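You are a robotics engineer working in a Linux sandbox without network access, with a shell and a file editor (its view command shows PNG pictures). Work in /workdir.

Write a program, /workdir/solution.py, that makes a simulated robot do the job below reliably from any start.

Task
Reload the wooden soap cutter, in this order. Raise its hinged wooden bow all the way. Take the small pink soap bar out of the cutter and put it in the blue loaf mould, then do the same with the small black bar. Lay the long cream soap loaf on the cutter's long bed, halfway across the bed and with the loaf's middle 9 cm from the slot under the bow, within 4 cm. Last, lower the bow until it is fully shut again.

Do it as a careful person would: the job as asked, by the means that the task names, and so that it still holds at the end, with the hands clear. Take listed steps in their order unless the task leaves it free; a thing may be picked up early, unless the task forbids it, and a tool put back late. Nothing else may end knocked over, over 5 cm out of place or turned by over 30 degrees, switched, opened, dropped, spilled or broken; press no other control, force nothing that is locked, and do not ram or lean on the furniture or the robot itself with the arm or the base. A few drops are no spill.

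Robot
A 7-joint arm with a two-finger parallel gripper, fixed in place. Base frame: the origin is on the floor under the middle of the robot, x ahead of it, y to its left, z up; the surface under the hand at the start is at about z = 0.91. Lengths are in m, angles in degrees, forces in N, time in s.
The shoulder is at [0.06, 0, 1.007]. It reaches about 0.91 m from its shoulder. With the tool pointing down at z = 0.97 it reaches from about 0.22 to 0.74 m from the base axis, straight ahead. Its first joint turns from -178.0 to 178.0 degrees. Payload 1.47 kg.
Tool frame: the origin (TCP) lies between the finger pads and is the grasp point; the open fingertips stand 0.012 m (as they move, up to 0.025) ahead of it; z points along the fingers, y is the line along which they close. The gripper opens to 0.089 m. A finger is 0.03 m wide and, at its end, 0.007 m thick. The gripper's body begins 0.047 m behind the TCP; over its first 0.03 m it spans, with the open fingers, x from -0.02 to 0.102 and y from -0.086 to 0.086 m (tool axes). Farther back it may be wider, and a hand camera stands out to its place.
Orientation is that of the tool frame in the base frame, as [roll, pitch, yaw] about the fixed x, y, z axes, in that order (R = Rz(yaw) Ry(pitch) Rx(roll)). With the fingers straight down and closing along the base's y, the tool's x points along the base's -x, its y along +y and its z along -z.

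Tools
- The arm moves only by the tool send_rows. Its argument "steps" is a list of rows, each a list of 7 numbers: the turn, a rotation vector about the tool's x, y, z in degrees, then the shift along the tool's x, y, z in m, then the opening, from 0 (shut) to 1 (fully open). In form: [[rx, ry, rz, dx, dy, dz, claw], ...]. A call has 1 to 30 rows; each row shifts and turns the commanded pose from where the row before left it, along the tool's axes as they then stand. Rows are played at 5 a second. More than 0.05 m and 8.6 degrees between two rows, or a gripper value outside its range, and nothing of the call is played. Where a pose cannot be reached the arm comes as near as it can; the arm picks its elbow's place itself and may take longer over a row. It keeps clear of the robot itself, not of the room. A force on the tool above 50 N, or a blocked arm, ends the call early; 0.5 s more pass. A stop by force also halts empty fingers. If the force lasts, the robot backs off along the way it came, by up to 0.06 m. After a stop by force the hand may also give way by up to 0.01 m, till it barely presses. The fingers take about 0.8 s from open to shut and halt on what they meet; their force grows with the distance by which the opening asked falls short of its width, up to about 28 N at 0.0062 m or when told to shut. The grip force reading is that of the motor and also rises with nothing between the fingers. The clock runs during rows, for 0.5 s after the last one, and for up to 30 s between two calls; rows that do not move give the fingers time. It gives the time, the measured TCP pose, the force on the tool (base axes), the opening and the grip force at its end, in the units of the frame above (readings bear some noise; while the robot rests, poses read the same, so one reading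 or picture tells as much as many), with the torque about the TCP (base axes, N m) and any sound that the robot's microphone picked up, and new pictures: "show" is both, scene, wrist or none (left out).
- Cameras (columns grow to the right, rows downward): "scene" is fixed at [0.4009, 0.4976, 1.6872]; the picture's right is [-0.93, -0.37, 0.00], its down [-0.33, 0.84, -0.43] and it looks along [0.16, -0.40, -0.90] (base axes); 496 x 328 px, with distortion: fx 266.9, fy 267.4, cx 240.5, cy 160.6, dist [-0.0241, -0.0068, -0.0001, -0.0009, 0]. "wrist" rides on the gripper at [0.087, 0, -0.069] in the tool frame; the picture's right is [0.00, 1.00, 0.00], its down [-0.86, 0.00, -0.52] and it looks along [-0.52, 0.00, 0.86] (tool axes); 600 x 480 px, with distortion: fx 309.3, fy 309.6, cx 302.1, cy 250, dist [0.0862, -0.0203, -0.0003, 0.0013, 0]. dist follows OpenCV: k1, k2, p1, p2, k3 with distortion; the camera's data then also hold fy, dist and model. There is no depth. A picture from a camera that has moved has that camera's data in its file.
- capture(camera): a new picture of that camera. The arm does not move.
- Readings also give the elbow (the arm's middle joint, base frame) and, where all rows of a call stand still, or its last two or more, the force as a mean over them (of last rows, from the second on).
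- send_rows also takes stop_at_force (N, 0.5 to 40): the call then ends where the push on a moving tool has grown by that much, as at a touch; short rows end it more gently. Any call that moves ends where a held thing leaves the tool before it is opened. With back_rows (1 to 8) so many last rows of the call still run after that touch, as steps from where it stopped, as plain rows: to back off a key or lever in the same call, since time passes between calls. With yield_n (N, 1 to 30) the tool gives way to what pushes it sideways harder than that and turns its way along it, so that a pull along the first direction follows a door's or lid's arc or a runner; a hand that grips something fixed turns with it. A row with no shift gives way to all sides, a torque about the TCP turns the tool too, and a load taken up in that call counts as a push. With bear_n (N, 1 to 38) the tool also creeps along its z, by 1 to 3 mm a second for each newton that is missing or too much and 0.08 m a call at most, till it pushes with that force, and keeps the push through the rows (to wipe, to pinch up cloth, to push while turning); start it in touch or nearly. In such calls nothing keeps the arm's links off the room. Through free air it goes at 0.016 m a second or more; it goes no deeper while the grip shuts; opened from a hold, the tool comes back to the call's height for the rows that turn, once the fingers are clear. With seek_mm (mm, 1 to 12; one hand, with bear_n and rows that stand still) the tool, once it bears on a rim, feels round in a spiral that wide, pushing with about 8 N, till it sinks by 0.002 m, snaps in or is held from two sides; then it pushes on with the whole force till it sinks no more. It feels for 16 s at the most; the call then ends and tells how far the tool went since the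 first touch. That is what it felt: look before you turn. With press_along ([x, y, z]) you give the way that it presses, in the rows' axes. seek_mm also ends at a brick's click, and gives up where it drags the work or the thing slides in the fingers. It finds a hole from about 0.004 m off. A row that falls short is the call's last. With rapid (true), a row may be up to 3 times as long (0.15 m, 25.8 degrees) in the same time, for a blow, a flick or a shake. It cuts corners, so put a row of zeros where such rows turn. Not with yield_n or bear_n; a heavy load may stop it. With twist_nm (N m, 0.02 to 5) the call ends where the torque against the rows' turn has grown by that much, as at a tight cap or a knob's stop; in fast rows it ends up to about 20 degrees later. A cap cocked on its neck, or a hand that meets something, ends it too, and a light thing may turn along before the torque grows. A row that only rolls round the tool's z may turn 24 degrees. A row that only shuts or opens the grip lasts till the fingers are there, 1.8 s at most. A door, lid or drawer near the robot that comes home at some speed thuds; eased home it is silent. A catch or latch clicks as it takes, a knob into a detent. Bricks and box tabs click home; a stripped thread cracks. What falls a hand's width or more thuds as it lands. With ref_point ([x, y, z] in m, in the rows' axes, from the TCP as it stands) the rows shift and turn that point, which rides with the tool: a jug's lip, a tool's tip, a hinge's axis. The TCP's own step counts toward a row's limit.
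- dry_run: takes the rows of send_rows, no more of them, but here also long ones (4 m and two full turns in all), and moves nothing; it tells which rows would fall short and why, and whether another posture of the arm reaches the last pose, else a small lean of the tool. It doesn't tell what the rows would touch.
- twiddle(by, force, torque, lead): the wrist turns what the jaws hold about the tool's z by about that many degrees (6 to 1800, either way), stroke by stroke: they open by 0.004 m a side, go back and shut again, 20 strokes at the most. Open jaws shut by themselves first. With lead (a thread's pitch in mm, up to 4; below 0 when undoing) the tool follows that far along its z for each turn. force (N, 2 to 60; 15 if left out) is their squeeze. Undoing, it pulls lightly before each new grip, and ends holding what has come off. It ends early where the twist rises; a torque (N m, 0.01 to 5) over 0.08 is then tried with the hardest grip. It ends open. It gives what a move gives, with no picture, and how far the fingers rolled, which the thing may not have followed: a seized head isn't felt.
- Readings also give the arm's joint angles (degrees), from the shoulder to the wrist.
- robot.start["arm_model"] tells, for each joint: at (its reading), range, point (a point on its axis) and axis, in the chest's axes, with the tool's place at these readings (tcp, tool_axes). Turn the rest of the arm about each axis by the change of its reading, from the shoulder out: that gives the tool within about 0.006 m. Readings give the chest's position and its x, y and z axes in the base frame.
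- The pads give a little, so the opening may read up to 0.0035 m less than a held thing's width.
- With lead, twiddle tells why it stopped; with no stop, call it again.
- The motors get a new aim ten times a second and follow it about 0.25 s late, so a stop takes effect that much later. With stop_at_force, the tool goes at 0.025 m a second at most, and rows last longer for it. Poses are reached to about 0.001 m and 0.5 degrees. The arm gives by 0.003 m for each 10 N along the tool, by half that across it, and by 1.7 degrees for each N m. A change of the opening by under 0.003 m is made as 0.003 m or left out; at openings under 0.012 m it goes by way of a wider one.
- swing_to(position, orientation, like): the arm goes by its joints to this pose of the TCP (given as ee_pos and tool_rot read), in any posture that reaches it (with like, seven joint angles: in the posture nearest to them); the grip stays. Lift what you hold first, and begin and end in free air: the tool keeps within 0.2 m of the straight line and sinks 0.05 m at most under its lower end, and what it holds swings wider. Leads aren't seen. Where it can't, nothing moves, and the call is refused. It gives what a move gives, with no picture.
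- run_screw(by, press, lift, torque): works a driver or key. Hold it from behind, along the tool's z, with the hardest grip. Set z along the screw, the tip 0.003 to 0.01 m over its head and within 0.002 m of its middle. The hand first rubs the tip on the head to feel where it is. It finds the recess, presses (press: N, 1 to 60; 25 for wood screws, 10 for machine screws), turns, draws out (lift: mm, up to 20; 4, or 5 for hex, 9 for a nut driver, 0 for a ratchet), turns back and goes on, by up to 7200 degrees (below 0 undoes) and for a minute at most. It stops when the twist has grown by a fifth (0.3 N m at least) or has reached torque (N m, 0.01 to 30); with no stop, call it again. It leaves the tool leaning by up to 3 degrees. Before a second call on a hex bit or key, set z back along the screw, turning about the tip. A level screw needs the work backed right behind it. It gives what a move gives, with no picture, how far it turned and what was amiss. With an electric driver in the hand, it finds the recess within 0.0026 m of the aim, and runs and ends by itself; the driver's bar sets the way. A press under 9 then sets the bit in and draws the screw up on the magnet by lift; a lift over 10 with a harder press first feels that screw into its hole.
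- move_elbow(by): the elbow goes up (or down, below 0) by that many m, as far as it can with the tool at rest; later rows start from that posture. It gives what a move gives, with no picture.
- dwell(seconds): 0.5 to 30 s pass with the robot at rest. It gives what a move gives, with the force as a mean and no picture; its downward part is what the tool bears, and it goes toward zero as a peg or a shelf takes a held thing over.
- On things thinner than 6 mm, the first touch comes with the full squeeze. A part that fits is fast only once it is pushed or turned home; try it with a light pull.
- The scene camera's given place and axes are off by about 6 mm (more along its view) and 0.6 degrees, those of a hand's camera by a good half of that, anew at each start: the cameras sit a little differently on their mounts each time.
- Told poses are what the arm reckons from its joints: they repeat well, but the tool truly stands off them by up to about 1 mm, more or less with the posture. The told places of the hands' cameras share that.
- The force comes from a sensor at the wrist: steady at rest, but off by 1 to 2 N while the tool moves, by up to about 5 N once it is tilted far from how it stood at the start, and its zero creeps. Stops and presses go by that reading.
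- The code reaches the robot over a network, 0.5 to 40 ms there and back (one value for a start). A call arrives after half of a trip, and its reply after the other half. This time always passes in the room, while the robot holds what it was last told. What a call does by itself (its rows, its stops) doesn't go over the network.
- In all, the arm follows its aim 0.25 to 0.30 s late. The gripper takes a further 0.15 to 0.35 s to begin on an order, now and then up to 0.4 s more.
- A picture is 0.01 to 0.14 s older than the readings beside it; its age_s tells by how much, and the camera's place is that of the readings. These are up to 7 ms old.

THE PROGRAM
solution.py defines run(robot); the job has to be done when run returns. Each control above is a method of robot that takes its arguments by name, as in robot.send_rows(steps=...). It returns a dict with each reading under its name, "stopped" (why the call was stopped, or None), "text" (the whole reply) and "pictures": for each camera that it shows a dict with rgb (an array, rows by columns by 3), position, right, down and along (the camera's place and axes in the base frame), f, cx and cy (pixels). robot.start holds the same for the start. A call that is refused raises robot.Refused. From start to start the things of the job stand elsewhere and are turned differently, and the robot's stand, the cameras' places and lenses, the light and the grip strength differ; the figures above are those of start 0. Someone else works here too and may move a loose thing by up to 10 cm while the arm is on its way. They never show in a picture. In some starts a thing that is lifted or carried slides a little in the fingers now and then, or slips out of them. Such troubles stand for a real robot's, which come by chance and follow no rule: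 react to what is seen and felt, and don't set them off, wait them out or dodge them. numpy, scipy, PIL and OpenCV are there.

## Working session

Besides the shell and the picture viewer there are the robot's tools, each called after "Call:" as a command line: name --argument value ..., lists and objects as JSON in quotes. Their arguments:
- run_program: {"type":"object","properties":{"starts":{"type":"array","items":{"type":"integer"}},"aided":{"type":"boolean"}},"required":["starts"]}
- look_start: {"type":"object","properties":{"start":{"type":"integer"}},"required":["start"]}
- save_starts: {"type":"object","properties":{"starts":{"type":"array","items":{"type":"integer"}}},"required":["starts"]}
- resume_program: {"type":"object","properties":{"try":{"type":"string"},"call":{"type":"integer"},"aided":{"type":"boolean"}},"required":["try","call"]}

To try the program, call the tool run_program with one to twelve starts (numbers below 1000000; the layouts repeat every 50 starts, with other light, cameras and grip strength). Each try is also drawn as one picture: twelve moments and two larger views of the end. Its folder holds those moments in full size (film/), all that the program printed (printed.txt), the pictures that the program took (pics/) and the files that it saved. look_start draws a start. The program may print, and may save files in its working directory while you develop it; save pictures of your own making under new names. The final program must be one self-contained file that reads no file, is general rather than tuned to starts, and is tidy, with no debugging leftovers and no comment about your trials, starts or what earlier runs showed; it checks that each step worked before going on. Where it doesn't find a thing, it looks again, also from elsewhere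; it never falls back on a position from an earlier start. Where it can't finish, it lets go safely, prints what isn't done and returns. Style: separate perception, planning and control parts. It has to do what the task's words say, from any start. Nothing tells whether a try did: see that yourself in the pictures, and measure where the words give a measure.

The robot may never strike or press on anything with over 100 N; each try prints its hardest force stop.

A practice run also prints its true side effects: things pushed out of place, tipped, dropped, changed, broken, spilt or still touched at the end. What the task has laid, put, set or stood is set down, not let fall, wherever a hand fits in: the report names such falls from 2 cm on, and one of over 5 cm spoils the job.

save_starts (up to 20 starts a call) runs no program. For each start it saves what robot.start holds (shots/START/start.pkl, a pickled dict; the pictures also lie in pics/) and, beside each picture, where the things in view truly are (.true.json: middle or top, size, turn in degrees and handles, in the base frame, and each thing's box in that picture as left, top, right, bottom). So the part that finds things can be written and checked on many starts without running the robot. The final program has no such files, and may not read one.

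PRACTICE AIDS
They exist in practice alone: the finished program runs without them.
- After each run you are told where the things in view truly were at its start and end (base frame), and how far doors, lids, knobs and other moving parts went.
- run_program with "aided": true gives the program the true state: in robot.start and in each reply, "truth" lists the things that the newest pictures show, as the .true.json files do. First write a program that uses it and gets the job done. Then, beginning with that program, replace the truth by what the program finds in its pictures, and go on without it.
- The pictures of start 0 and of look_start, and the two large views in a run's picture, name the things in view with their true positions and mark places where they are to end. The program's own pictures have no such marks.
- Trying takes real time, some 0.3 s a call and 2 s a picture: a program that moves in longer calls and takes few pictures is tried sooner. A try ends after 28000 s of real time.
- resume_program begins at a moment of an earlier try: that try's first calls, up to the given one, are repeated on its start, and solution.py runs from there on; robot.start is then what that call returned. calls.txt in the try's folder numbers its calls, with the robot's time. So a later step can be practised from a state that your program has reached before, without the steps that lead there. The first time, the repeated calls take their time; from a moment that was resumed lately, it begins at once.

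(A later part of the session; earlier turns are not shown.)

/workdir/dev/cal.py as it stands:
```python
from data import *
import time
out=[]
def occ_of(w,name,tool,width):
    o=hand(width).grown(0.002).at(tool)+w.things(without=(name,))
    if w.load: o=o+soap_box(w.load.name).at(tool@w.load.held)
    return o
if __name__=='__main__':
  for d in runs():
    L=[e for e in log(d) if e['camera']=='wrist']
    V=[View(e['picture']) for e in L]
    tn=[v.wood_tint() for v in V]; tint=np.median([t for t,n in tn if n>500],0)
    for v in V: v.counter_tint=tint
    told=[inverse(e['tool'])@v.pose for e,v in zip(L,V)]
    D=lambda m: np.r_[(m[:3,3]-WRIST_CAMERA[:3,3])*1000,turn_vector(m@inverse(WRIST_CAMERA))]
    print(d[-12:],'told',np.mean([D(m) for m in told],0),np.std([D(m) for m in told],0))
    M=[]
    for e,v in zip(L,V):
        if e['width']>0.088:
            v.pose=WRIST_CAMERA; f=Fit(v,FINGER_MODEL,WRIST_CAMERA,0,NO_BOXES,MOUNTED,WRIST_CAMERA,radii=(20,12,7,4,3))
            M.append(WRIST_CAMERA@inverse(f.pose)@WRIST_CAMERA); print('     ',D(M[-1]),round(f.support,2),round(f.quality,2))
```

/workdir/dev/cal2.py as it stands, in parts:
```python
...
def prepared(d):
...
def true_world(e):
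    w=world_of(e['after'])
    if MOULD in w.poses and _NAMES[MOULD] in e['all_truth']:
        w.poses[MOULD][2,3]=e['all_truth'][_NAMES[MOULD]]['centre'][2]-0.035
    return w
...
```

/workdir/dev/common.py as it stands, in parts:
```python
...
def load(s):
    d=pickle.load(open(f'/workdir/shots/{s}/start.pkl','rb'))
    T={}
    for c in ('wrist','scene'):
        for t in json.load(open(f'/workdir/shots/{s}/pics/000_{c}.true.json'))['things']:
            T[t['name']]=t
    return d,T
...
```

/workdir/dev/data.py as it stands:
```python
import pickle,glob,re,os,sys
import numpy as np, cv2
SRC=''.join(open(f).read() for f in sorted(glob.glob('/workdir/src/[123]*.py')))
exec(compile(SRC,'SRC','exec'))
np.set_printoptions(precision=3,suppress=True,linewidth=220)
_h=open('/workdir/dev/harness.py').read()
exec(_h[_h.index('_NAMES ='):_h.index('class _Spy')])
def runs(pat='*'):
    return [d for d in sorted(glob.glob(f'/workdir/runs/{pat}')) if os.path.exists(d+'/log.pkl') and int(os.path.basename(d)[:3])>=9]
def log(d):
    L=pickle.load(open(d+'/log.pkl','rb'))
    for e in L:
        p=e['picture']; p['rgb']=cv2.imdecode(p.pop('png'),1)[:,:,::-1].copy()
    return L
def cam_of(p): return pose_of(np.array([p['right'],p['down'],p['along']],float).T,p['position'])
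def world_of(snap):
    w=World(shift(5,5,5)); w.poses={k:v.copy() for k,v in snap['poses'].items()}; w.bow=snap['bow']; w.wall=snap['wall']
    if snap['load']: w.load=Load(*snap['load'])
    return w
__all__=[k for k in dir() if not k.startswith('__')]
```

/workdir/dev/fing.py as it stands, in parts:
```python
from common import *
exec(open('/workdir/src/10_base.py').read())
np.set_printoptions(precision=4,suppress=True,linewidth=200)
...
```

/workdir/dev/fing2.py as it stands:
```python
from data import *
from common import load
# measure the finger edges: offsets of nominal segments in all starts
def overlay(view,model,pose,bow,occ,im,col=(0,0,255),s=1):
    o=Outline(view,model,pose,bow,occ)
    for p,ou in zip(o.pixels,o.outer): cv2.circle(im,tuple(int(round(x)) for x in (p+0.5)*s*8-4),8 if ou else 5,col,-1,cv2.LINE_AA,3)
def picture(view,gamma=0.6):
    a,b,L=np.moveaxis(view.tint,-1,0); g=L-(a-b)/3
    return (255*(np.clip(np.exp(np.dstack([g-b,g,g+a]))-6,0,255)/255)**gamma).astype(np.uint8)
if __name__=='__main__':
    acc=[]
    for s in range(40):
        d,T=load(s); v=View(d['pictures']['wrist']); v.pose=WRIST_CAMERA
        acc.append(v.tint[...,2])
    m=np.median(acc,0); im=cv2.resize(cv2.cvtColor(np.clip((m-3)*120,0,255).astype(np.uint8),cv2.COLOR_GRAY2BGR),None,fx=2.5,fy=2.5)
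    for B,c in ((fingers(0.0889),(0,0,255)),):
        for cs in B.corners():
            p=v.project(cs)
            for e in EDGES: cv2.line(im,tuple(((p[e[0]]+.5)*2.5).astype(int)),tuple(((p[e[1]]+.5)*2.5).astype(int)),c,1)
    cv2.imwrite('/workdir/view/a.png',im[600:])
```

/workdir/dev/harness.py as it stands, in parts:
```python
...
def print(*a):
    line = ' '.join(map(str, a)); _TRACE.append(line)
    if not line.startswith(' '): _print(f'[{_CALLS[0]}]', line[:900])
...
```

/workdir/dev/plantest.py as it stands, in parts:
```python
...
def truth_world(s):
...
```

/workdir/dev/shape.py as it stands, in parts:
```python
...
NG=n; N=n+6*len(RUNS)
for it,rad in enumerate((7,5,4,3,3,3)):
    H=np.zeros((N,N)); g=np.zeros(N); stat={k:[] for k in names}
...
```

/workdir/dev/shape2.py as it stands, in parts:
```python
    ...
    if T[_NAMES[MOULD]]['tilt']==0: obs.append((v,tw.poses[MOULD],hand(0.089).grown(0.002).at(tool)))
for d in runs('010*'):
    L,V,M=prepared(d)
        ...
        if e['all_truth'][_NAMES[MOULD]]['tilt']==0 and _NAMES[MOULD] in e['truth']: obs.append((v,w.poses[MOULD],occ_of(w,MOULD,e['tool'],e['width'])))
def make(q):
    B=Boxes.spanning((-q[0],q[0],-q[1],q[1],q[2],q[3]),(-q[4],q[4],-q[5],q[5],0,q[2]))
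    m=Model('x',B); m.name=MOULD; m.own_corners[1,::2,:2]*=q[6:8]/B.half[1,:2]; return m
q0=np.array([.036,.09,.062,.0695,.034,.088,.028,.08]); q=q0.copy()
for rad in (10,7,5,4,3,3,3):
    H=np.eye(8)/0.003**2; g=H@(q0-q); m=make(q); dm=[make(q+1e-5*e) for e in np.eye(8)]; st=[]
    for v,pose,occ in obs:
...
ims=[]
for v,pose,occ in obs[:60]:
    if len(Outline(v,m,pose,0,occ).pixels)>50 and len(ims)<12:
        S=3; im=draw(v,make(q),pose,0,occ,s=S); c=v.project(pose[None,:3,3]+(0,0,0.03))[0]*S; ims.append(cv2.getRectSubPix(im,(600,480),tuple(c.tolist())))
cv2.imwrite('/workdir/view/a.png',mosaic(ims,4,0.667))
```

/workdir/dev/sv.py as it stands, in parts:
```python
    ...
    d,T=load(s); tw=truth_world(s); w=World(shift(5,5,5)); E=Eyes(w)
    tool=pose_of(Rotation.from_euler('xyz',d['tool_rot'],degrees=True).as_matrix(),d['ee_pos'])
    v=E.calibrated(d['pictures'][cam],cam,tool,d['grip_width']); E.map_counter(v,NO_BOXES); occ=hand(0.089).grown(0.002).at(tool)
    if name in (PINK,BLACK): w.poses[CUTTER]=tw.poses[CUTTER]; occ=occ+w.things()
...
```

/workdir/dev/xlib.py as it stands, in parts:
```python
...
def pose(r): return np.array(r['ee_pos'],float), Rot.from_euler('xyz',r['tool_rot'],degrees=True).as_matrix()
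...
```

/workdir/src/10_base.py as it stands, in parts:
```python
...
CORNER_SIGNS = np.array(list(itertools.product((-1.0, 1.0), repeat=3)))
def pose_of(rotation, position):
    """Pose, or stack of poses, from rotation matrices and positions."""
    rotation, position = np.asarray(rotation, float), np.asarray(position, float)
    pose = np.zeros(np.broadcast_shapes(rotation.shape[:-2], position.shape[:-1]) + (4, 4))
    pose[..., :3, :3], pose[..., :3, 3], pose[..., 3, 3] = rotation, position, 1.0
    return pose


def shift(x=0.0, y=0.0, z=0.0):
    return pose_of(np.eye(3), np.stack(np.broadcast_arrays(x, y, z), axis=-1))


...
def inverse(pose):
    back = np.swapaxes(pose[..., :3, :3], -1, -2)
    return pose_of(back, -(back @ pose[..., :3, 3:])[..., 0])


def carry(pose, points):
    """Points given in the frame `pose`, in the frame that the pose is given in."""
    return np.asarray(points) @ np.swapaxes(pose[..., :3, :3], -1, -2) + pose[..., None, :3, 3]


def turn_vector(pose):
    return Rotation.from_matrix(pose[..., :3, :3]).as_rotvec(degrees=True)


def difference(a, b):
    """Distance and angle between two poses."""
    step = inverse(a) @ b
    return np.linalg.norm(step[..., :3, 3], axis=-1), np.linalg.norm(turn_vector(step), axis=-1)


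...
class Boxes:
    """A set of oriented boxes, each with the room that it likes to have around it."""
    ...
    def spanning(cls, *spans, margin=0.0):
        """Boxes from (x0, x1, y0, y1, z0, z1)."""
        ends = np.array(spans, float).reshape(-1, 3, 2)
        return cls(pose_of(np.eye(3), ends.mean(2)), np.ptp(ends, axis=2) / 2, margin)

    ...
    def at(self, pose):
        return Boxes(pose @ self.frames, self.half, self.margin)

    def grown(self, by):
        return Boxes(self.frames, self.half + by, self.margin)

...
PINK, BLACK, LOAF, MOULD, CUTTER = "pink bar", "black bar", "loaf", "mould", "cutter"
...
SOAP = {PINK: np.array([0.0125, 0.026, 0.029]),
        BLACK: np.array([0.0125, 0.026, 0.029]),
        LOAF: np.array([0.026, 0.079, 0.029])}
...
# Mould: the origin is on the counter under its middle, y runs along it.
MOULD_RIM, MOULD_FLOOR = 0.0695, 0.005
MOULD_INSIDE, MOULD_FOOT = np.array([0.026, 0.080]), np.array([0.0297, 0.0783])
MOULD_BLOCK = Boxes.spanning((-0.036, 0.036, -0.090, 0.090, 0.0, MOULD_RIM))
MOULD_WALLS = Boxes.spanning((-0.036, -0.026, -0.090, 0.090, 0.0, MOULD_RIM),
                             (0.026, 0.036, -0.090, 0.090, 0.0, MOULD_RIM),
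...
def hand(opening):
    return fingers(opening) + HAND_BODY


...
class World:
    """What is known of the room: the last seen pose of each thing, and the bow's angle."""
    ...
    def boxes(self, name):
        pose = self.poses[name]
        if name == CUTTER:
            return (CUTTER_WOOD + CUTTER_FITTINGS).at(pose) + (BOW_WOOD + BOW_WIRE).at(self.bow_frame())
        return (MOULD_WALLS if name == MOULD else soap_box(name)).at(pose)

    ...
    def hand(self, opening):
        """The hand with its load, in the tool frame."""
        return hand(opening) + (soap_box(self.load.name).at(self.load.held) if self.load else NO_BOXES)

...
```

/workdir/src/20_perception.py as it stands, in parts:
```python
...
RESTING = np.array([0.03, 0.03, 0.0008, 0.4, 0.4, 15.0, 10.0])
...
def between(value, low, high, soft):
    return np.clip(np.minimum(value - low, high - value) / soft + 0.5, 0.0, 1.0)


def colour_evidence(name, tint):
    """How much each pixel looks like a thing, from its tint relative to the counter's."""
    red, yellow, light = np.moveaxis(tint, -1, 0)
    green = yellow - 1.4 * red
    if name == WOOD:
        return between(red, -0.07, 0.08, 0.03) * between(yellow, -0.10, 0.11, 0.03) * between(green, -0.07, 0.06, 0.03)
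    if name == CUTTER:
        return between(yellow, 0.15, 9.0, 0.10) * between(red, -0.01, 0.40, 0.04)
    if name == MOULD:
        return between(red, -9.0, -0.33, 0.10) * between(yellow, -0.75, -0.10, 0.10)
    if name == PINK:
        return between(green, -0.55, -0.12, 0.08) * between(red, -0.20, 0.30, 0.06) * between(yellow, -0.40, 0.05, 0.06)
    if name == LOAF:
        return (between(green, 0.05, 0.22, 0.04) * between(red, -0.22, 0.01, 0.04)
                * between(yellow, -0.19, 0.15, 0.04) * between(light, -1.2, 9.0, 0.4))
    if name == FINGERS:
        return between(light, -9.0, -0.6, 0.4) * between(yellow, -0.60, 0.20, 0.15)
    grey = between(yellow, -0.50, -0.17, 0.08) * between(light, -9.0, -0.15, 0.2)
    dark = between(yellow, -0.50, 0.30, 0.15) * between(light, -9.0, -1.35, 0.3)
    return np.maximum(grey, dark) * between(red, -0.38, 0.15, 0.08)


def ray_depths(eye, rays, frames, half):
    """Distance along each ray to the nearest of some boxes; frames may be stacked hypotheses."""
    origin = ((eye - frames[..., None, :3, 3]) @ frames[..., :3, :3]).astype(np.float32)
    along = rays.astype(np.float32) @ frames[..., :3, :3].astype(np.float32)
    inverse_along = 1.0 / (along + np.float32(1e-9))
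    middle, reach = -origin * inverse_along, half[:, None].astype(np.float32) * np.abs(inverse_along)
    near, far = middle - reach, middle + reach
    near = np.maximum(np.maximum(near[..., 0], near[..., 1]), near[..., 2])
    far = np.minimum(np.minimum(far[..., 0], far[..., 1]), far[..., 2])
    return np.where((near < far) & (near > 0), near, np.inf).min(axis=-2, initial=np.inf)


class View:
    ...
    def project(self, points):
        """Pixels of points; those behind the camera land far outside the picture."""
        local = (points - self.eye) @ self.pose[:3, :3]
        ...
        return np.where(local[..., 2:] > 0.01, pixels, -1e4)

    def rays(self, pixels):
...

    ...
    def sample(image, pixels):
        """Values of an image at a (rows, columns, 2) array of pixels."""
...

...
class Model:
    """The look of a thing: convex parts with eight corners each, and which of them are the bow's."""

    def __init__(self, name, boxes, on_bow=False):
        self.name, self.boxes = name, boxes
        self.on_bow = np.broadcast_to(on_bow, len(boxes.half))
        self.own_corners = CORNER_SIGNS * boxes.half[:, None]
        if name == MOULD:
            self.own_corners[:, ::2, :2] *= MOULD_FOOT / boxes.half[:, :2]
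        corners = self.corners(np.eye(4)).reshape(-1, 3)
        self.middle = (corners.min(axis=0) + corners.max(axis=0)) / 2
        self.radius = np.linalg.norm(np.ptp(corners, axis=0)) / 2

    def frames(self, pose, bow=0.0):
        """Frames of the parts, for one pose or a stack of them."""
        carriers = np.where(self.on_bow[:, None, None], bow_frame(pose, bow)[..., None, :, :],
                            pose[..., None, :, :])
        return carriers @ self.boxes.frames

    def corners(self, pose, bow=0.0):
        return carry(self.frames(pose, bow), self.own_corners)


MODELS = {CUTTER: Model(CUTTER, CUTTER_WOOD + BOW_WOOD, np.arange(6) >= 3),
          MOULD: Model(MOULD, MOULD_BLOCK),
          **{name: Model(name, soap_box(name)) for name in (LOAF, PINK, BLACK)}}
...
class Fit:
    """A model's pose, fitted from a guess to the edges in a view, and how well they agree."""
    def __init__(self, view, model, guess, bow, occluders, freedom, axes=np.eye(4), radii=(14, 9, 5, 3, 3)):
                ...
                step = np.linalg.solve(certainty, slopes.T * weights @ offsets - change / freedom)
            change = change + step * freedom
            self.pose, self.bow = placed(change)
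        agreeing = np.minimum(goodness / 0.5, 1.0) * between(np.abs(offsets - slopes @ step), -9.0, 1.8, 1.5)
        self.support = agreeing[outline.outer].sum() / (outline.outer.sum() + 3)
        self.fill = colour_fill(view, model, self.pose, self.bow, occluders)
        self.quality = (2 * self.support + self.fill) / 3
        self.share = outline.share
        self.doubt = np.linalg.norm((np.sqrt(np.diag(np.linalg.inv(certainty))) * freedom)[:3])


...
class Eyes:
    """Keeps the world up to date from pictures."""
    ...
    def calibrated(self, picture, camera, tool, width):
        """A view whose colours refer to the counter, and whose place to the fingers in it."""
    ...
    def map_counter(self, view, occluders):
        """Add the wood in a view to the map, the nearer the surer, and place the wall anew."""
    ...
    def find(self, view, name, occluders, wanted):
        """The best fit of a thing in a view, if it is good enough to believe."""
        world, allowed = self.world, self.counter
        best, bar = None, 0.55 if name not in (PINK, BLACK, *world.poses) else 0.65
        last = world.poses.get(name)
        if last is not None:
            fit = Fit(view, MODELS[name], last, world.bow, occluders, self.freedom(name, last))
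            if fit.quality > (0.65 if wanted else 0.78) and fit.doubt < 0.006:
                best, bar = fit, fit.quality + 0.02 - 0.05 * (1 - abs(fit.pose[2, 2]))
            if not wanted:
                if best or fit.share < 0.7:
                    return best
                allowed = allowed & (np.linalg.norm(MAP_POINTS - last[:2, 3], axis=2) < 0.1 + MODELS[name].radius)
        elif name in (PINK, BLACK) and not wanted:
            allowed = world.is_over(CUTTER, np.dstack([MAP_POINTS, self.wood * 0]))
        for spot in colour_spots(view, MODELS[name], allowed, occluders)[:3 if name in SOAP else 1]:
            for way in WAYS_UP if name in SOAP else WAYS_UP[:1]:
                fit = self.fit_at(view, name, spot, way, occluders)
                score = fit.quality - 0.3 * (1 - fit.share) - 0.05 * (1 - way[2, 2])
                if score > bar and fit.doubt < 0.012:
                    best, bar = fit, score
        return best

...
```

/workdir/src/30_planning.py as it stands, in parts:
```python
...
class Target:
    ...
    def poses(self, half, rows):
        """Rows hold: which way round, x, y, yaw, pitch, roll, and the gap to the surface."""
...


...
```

View /workdir/view/a.png

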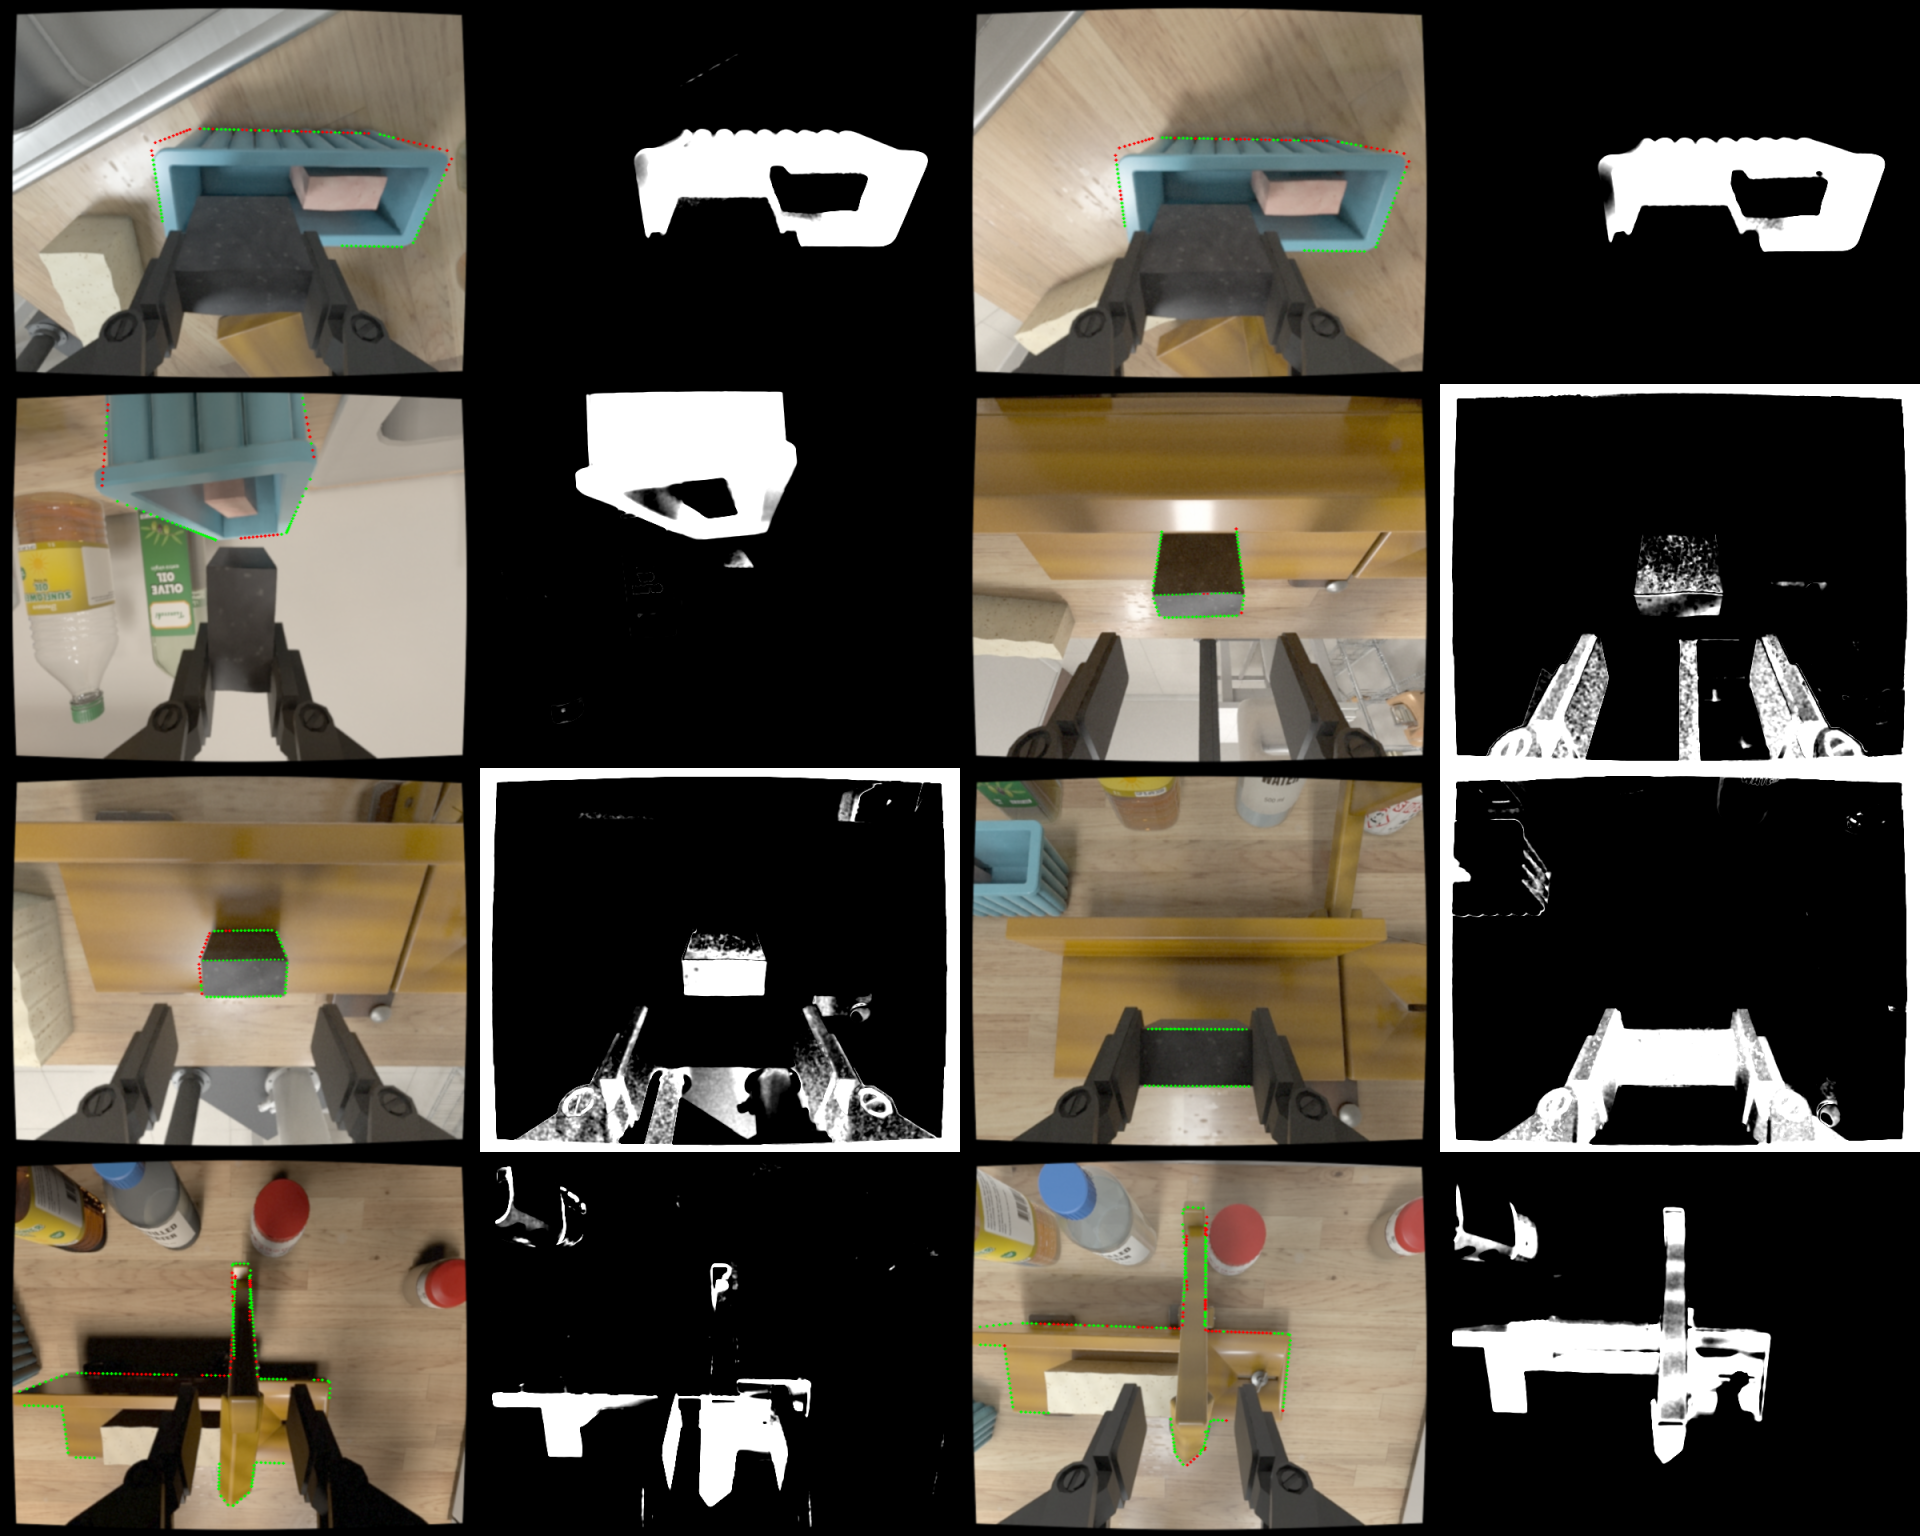

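```bash
cd /workdir/dev && python3 - <<'EOF'
s=open('shape2.py').read()
a=s.index('def make'); b=s.index('for rad in')
s=s[:a]+'''def make(q):
    B=Boxes.spanning((-q[0],q[0],-q[1],q[1],q[2],q[3]),(-q[4],q[4],-q[5],q[5],q[8],q[2]),(-q[6],q[6],-q[7],q[7],q[9],q[2]))
    m=Model('x',B); m.name=MOULD; return m
q0=np.array([.036,.09,.062,.0695,.031,.075,.022,.084,0,0]); q=q0.copy()
'''+s[b:]
s=s.replace('np.eye(8)','np.eye(10)').replace("runs('010*')","runs()").replace('(10,7,5,4,3,3,3)','(7,5,4,3,3,3)').replace("obs[:60]","obs[::-9]").replace("s=S); c=","s=S); c=").replace('S=3','S=1.6')
open('shape2.py','w').write(s)
EOF
python3 shape2.py
cat > blk.py <<'EOF'
from data import *
from cal2 import prepared,true_world,occ_of
# tint of black-bar pixels vs what surrounds them
I=[];O=[]
for d in runs():
    L,V,M=prepared(d)
    for e,v in zip(L,V):
        w=true_world(e); v.pose=e['tool']@M
        if w.load and w.load.name==BLACK: p=e['tool']@w.load.held; occ=hand(e['width']).grown(0.003).at(e['tool'])
        elif BLACK in w.poses: p=w.poses[BLACK]; occ=occ_of(w,BLACK,e['tool'],e['width'])
        else: continue
        u=np.dstack(np.meshgrid(np.arange(20,580,4),np.arange(20,460,4))).reshape(-1,2).astype(float); r=v.rays(u)
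        dep=lambda h: ray_depths(v.eye,r,p[None],h[None]); od=ray_depths(v.eye,r,occ.frames,occ.half)
        t=v.sample(cv2.GaussianBlur(v.tint,(0,0),.9)-v.counter_tint.astype(np.float32),u[None])[0]
        ins=dep(SOAP[BLACK]-0.002)<od-0.003; hd=hand(e['width']).grown(0.006).at(e['tool'])
        out=np.isinf(dep(SOAP[BLACK]+0.002))&np.isfinite(dep(SOAP[BLACK]+0.015))&np.isinf(ray_depths(v.eye,r,hd.frames,hd.half))
        if ins.sum()>20: I.append(t[ins][np.random.randint(ins.sum(),size=100)])
        if out.sum()>20: O.append(t[out][np.random.randint(out.sum(),size=100)])
I=np.concatenate(I);O=np.concatenate(O); pickle.dump((I,O),open('/tmp/blk.pkl','wb'))
ims=[]
for a,b,ra,rb in ((1,2,(-.8,1.4),(-3,1.5)),(0,2,(-.8,.6),(-3,1.5)),(0,1,(-.8,.6),(-.8,1.4))):
    h=lambda T: np.histogram2d(T[:,b],T[:,a],100,(rb,ra))[0][::-1]
    f=lambda H: np.clip(np.log1p(H)/4,0,1)*255
    im=cv2.resize(np.dstack([0*h(I),f(h(I)),f(h(O))]).astype(np.uint8),None,fx=5,fy=5,interpolation=0)
    for x in np.arange(-.8,1.4,.2):
        if x<ra[1]: cv2.putText(im,f'{x:.1f}',(int((x-ra[0])/(ra[1]-ra[0])*500),495),0,.35,(255,255,255))
    for y in np.arange(-3,1.5,.5 if b==2 else .2): cv2.putText(im,f'{y:.1f}',(0,int(500-(y-rb[0])/(rb[1]-rb[0])*500)),0,.35,(255,255,255))
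    ims.append(im)
cv2.imwrite('/workdir/view/b.png',np.hstack(ims))
print(colour_evidence(BLACK,I).mean(),colour_evidence(BLACK,O).mean())
EOF
python3 blk.py
```

```text
[35.9848 89.8917 62.9232 69.3432 31.8153 75.6473 24.4072 82.5641  1.8867  1.9667] 1.4975359255533107 16687
[36.0065 89.9122 63.6868 69.2219 32.2141 75.9321 26.1985 81.4381  2.6426  3.2827] 1.3302509362239805 16798
[36.0239 89.9404 64.0904 69.1454 32.3706 76.2443 27.3533 80.6225  2.8085  3.6925] 1.219220571931692 17055
[36.0373 89.9644 64.2904 69.1017 32.439  76.4509 28.0726 80.1012  2.85    3.5299] 1.1187495647952828 17385
[36.0465 89.9813 64.4495 69.0699 32.4846 76.6782 28.6521 79.7251  2.8857  3.4847] 1.1325305067037608 18040
[36.0534 89.9942 64.5879 69.0451 32.5248 76.8864 29.1383 79.4325  2.9451  3.4424] 1.1349343751655432 18485
0.8625363 0.045315992
```

View /workdir/view/a.png

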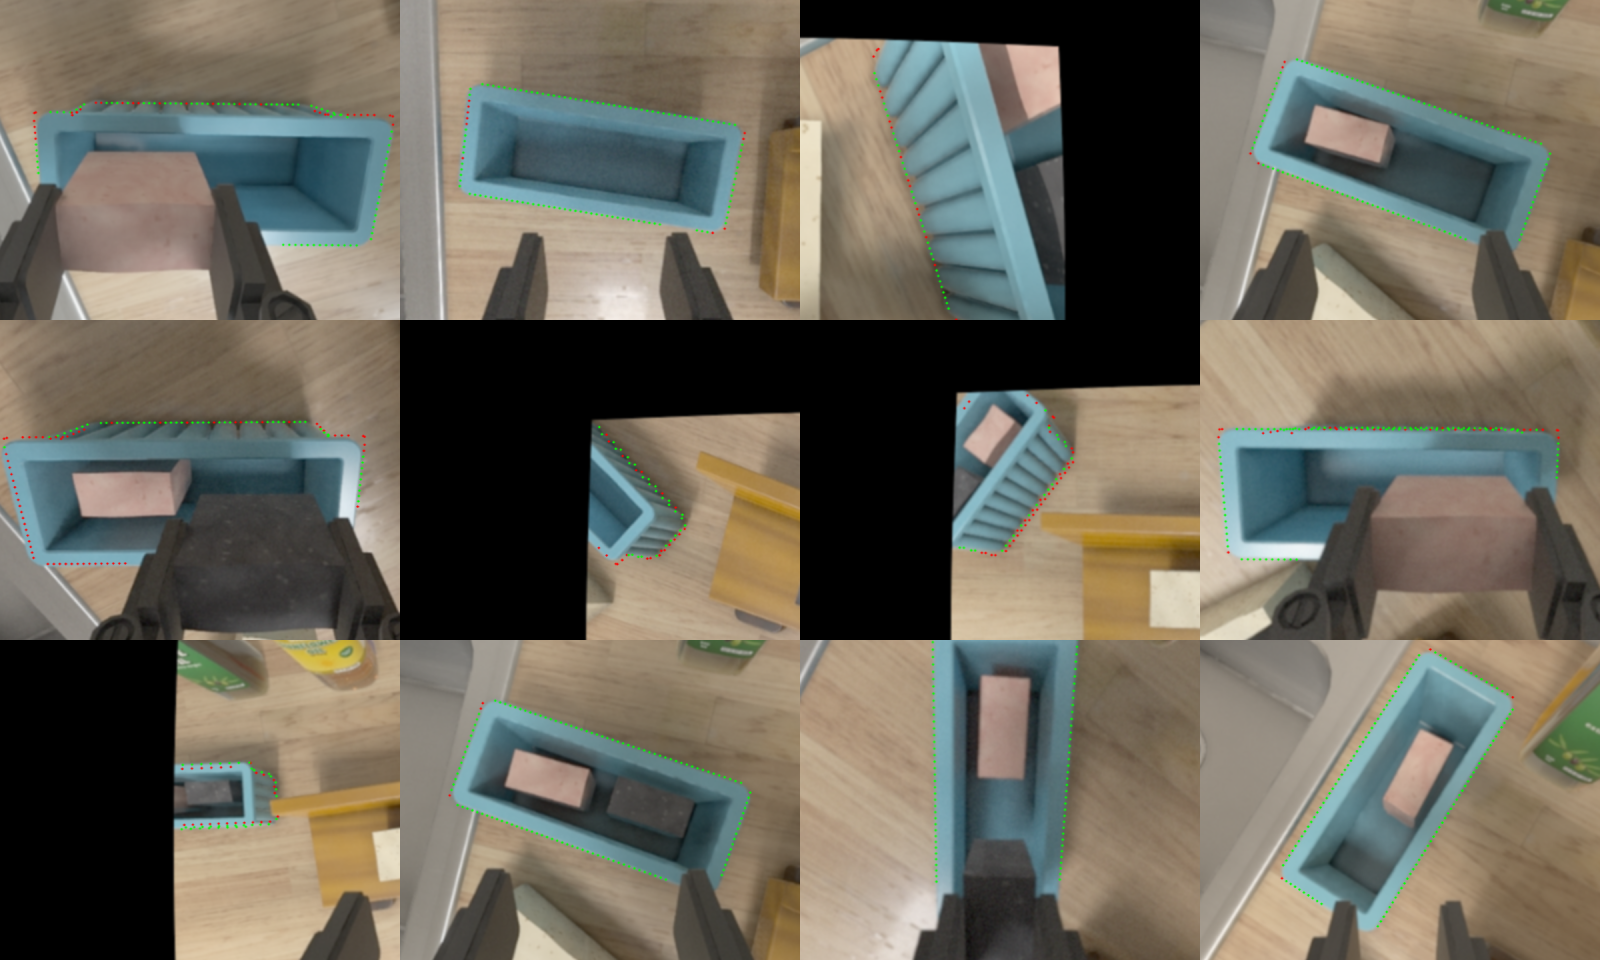

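View /workdir/view/b.png

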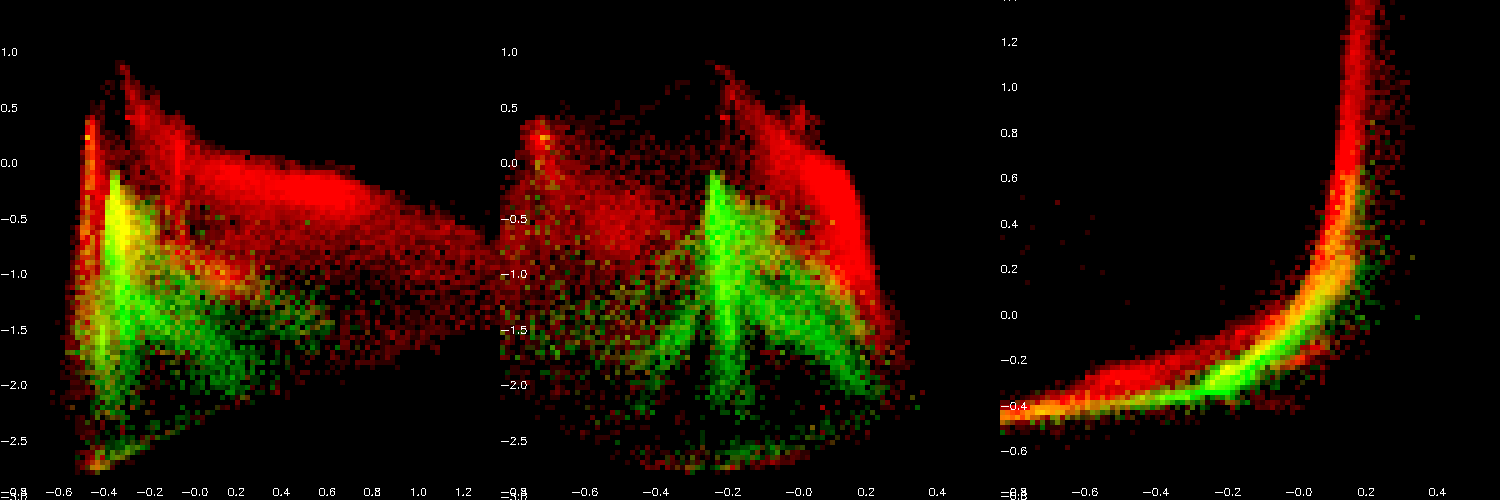

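```bash
cd /workdir && python3 - <<'EOF'
p='src/10_base.py'; s=open(p).read()
a=s.index('MOULD_INSIDE, MOULD_FOOT'); b=s.index('MOULD_WALLS')
s=s[:a]+'''MOULD_INSIDE = (0.026, 0.080)
MOULD_OUTSIDE = Boxes.spanning((-0.036, 0.036, -0.090, 0.090, 0.0645, MOULD_RIM),
                               (-0.032, 0.032, -0.079, 0.079, 0.003, 0.0645))
'''+s[b:]
s=s.replace('MOULD_RIM, MOULD_FLOOR = 0.0695, 0.005','MOULD_RIM, MOULD_FLOOR = 0.0692, 0.005')
open(p,'w').write(s)
p='src/20_perception.py'; s=open(p).read()
s=s.replace('MOULD_BLOCK','MOULD_OUTSIDE')
s=s.replace('''        self.own_corners = CORNER_SIGNS * boxes.half[:, None]
        if name == MOULD:
            self.own_corners[:, ::2, :2] *= MOULD_FOOT / boxes.half[:, :2]
''','')
s=s.replace('self.own_corners','CORNER_SIGNS * self.boxes.half[:, None]')
s=s.replace('"""The look of a thing: convex parts with eight corners each, and which of them are the bow\'s."""','"""The look of a thing: its boxes, and which of them are the bow\'s."""')
a=s.index('    grey = between'); b=s.index('def ray_depths')
s=s[:a]+'''    return (between(light + 2.8 * np.abs(red + 0.22), -9.0, -0.12, 0.25)
            * between(red, -0.40, 0.30, 0.08) * between(yellow, -9.0, 0.60, 0.2))


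'''+s[b:]
s=s.replace('''        self.doubt = np.linalg.norm((np.sqrt(np.diag(np.linalg.inv(certainty))) * freedom)[:3])
''','''        spread = np.sqrt(np.diag(np.linalg.inv(certainty))) * freedom
        self.doubt, self.bow_doubt = np.linalg.norm(spread[:3]), spread[6]
''')
s=s.replace('''            if fit.quality > (0.65 if wanted else 0.78) and fit.doubt < 0.006:
''','''            needed = (0.5 if difference(last, fit.pose)[0] < 0.004 else 0.65) if wanted else 0.75
            if fit.quality > needed and fit.doubt < 0.006:
''')
s=s.replace("best, bar = fit, fit.quality + 0.02 - 0.05 * (1 - abs(fit.pose[2, 2]))","best, bar = fit, max(bar, fit.quality + 0.02 - 0.05 * (1 - abs(fit.pose[2, 2])))")
open(p,'w').write(s)
EOF
cd dev; python3 blk.py; cat > bowd.py <<'EOF'
from data import *
from cal2 import prepared,true_world,occ_of
R=[]
for d in runs():
    L,V,M=prepared(d)
    for e,v in zip(L,V):
        w=true_world(e); v.pose=e['tool']@M
        f=Fit(v,MODELS[CUTTER],w.poses[CUTTER],w.bow,occ_of(w,CUTTER,e['tool'],e['width']),RESTING)
        if f.quality>0.5: R.append((e['who']+str(e['wanted']),w.bow,f.bow-w.bow,f.bow_doubt,f.quality,f.share))
for k in sorted({(r[0],round(r[1]/23)) for r in R}):
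    A=np.array([r[2:] for r in R if (r[0],round(r[1]/23))==k]); print(k,len(A),'err',np.percentile(A[:,0],[0,50,100]),'doubt',np.percentile(A[:,1],[0,50,100]),'share',np.percentile(A[:,3],[0,50,100]))
EOF
python3 bowd.py
```

```text
0.9329404 0.08041126
('inspectblack bar', 3) 16 err [-1.076  0.557  2.804] doubt [ 0.29   1.671 10.   ] share [0.4   0.506 0.599]
('inspectcutter', 0) 49 err [-0.018  0.217  0.537] doubt [0.427 0.474 0.523] share [0.889 0.991 1.   ]
('inspectcutter', 2) 12 err [-0.522 -0.178  0.315] doubt [0.925 0.96  1.031] share [0.919 0.964 0.987]
('inspectcutter', 3) 64 err [-0.436 -0.027  0.315] doubt [0.335 0.391 0.569] share [0.934 0.954 0.988]
('inspectloaf', 0) 12 err [-5.039  0.     4.186] doubt [ 1.848 10.    10.   ] share [0.079 0.198 0.259]
('inspectloaf', 3) 14 err [0. 0. 0.] doubt [10. 10. 10.] share [0.095 0.18  0.265]
('inspectmould', 0) 16 err [0. 0. 0.] doubt [10. 10. 10.] share [0.12  0.167 0.225]
('inspectmould', 3) 56 err [-2.998  0.     0.   ] doubt [ 2.011 10.    10.   ] share [0.041 0.123 0.218]
('inspectpink bar', 3) 17 err [-5.346 -3.686 -1.066] doubt [1.002 2.056 2.614] share [0.622 0.7   0.839]
('pick_upNone', 3) 40 err [-1.947  0.     4.428] doubt [ 0.314  2.289 10.   ] share [0.035 0.258 0.647]
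('pick_upblack bar', 3) 16 err [-1.554  0.47   3.754] doubt [ 1.296  7.555 10.   ] share [0.136 0.255 0.541]
('pick_uploaf', 3) 12 err [0. 0. 0.] doubt [10. 10. 10.] share [0.035 0.093 0.217]
('pick_uppink bar', 3) 17 err [-0.792  0.283  3.343] doubt [0.216 0.276 2.492] share [0.268 0.398 0.626]
('set_downcutter', 3) 15 err [-2.178  0.533  2.276] doubt [1.047 1.844 4.373] share [0.09  0.119 0.188]
('set_downmould', 3) 16 err [0. 0. 0.] doubt [10. 10. 10.] share [0.021 0.084 0.173]
('strokecutter', 0) 17 err [-0.252  0.482  1.45 ] doubt [0.47  0.502 0.542] share [0.72  0.752 0.792]
('strokecutter', 1) 32 err [0.001 0.624 1.247] doubt [0.478 0.667 1.324] share [0.804 0.863 0.886]
('strokecutter', 2) 30 err [-4.11  -0.107  0.714] doubt [0.625 0.964 1.789] share [0.683 0.831 0.847]
('strokecutter', 3) 15 err [-0.125  0.256  0.933] doubt [0.582 0.981 1.112] share [0.7   0.77  0.831]
('surveyNone', 0) 17 err [-2.735 -0.147  0.647] doubt [0.731 1.009 2.562] share [0.471 0.678 1.   ]
```

```bash
cd /workdir/dev && cat > bott.py <<'EOF'
from data import *
from common import load
from fing2 import picture
from plantest import truth_world
ims=[]
for s in range(40):
    d,T=load(s); tw=truth_world(s); w=World(shift(5,5,5)); E=Eyes(w)
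    tool=pose_of(Rotation.from_euler('xyz',d['tool_rot'],degrees=True).as_matrix(),d['ee_pos'])
    for cam in ('scene','wrist'):
        v=E.calibrated(d['pictures'][cam],cam,tool,d['grip_width']); E.map_counter(v,hand(0.089).at(tool))
        if cam=='scene': a0=turn_vector(inverse(tw.wall)@w.wall)[2]; sv=v
    f=w.wall@shift(y=(inverse(w.wall)@tw.poses[CUTTER])[1,3]); L=lambda p: carry(inverse(f),[p])[0].round(3)
    print(s,round(a0,1),round(turn_vector(inverse(tw.wall)@w.wall)[2],1),'hinge',L(tw.poses[CUTTER][:3,3])[0],'mould',L(tw.poses[MOULD][:3,3])[:2],[(k,L(t['centre']).tolist()) for k,t in T.items() if k in('lid','dial')])
    if s%2==0:
        x,y=np.meshgrid(np.arange(0.04,-0.26,-0.0015),np.arange(0.55,-0.35,-0.0015),indexing='ij'); P=carry(f,np.c_[x.ravel(),y.ravel(),0*x.ravel()]).reshape(x.shape+(3,))
        im=v.sample(picture(v),v.project(P)); m=v.sample(v.valid,v.project(P))<0.9; im[m]=sv.sample(picture(sv),sv.project(P))[m]
        for xx,c in ((0,(255,0,0)),(-0.14,(0,0,255))): im[int((0.04-xx)/0.0015),::3]=c
        for yy in (-0.11,0.11): im[::3,int((0.55-yy)/0.0015)]=(0,0,255)
        cv2.putText(im,str(s),(3,16),0,0.5,(0,0,255),1); ims.append(im)
ims.append(ims[0]*0)
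cv2.imwrite('/workdir/view/a.png',np.vstack([np.hstack(ims[i:i+3]) for i in range(0,21,3)]))
EOF
python3 bott.py
```

```text
0 0.0 0.0 hinge -0.262 mould [-0.267  0.406] []
1 0.0 0.0 hinge -0.192 mould [-0.34   0.439] []
2 0.0 0.5 hinge -0.301 mould [-0.349  0.469] []
3 0.0 0.0 hinge -0.268 mould [-0.25   0.395] [('dial', [-0.152, -0.264, 0.048])]
4 0.5 0.0 hinge -0.258 mould [-0.331  0.363] []
5 0.0 0.0 hinge -0.258 mould [-0.249  0.402] []
6 0.0 0.5 hinge -0.251 mould [-0.251  0.366] []
7 0.0 0.0 hinge -0.226 mould [-0.268  0.401] []
8 -0.5 0.0 hinge -0.295 mould [-0.252  0.375] []
9 0.0 0.0 hinge -0.198 mould [-0.365  0.412] []
10 0.0 0.0 hinge -0.312 mould [-0.501  0.411] []
11 -0.5 0.0 hinge -0.203 mould [-0.251  0.405] []
12 0.5 0.0 hinge -0.262 mould [-0.284  0.373] []
13 0.5 0.0 hinge -0.248 mould [-0.195  0.37 ] []
14 0.0 1.5 hinge -0.325 mould [-0.478  0.489] []
15 0.5 0.0 hinge -0.31 mould [-0.369  0.38 ] []
16 0.0 -0.5 hinge -0.32 mould [-0.279  0.369] []
17 0.0 0.0 hinge -0.258 mould [-0.257  0.352] [('dial', [-0.142, -0.264, 0.048])]
18 -0.5 0.0 hinge -0.302 mould [-0.198  0.428] []
19 0.0 0.0 hinge -0.262 mould [-0.354  0.352] [('lid', [-0.096, 0.103, 0.267])]
20 0.5 0.0 hinge -0.262 mould [-0.274  0.358] []
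21 0.5 0.0 hinge -0.168 mould [-0.356  0.456] []
22 0.0 0.0 hinge -0.262 mould [-0.312  0.43 ] []
23 0.0 0.0 hinge -0.258 mould [-0.413  0.392] []
24 -0.5 -0.5 hinge -0.199 mould [-0.247  0.445] []
25 0.5 0.0 hinge -0.298 mould [-0.196  0.47 ] []
26 1.0 0.0 hinge -0.258 mould [-0.307  0.45 ] []
27 0.0 0.0 hinge -0.258 mould [-0.538  0.445] []
28 0.5 0.0 hinge -0.202 mould [-0.284  0.349] []
29 1.0 0.0 hinge -0.258 mould [-0.325  0.416] []
30 0.0 0.0 hinge -0.258 mould [-0.256  0.346] []
31 0.0 0.5 hinge -0.255 mould [-0.254  0.361] []
32 -0.5 -0.5 hinge -0.251 mould [-0.214  0.4  ] []
33 0.0 0.0 hinge -0.254 mould [-0.2    0.363] []
34 -0.5 0.0 hinge -0.307 mould [-0.337  0.392] []
35 0.0 0.0 hinge -0.264 mould [-0.242  0.447] [('lid', [-0.098, 0.199, 0.267])]
36 0.0 0.0 hinge -0.248 mould [-0.293  0.396] []
37 0.0 0.0 hinge -0.316 mould [-0.208  0.425] [('lid', [-0.096, 0.377, 0.281])]
38 0.0 -0.5 hinge -0.318 mould [-0.266  0.382] []
39 0.5 0.0 hinge -0.208 mould [-0.212  0.437] []
```

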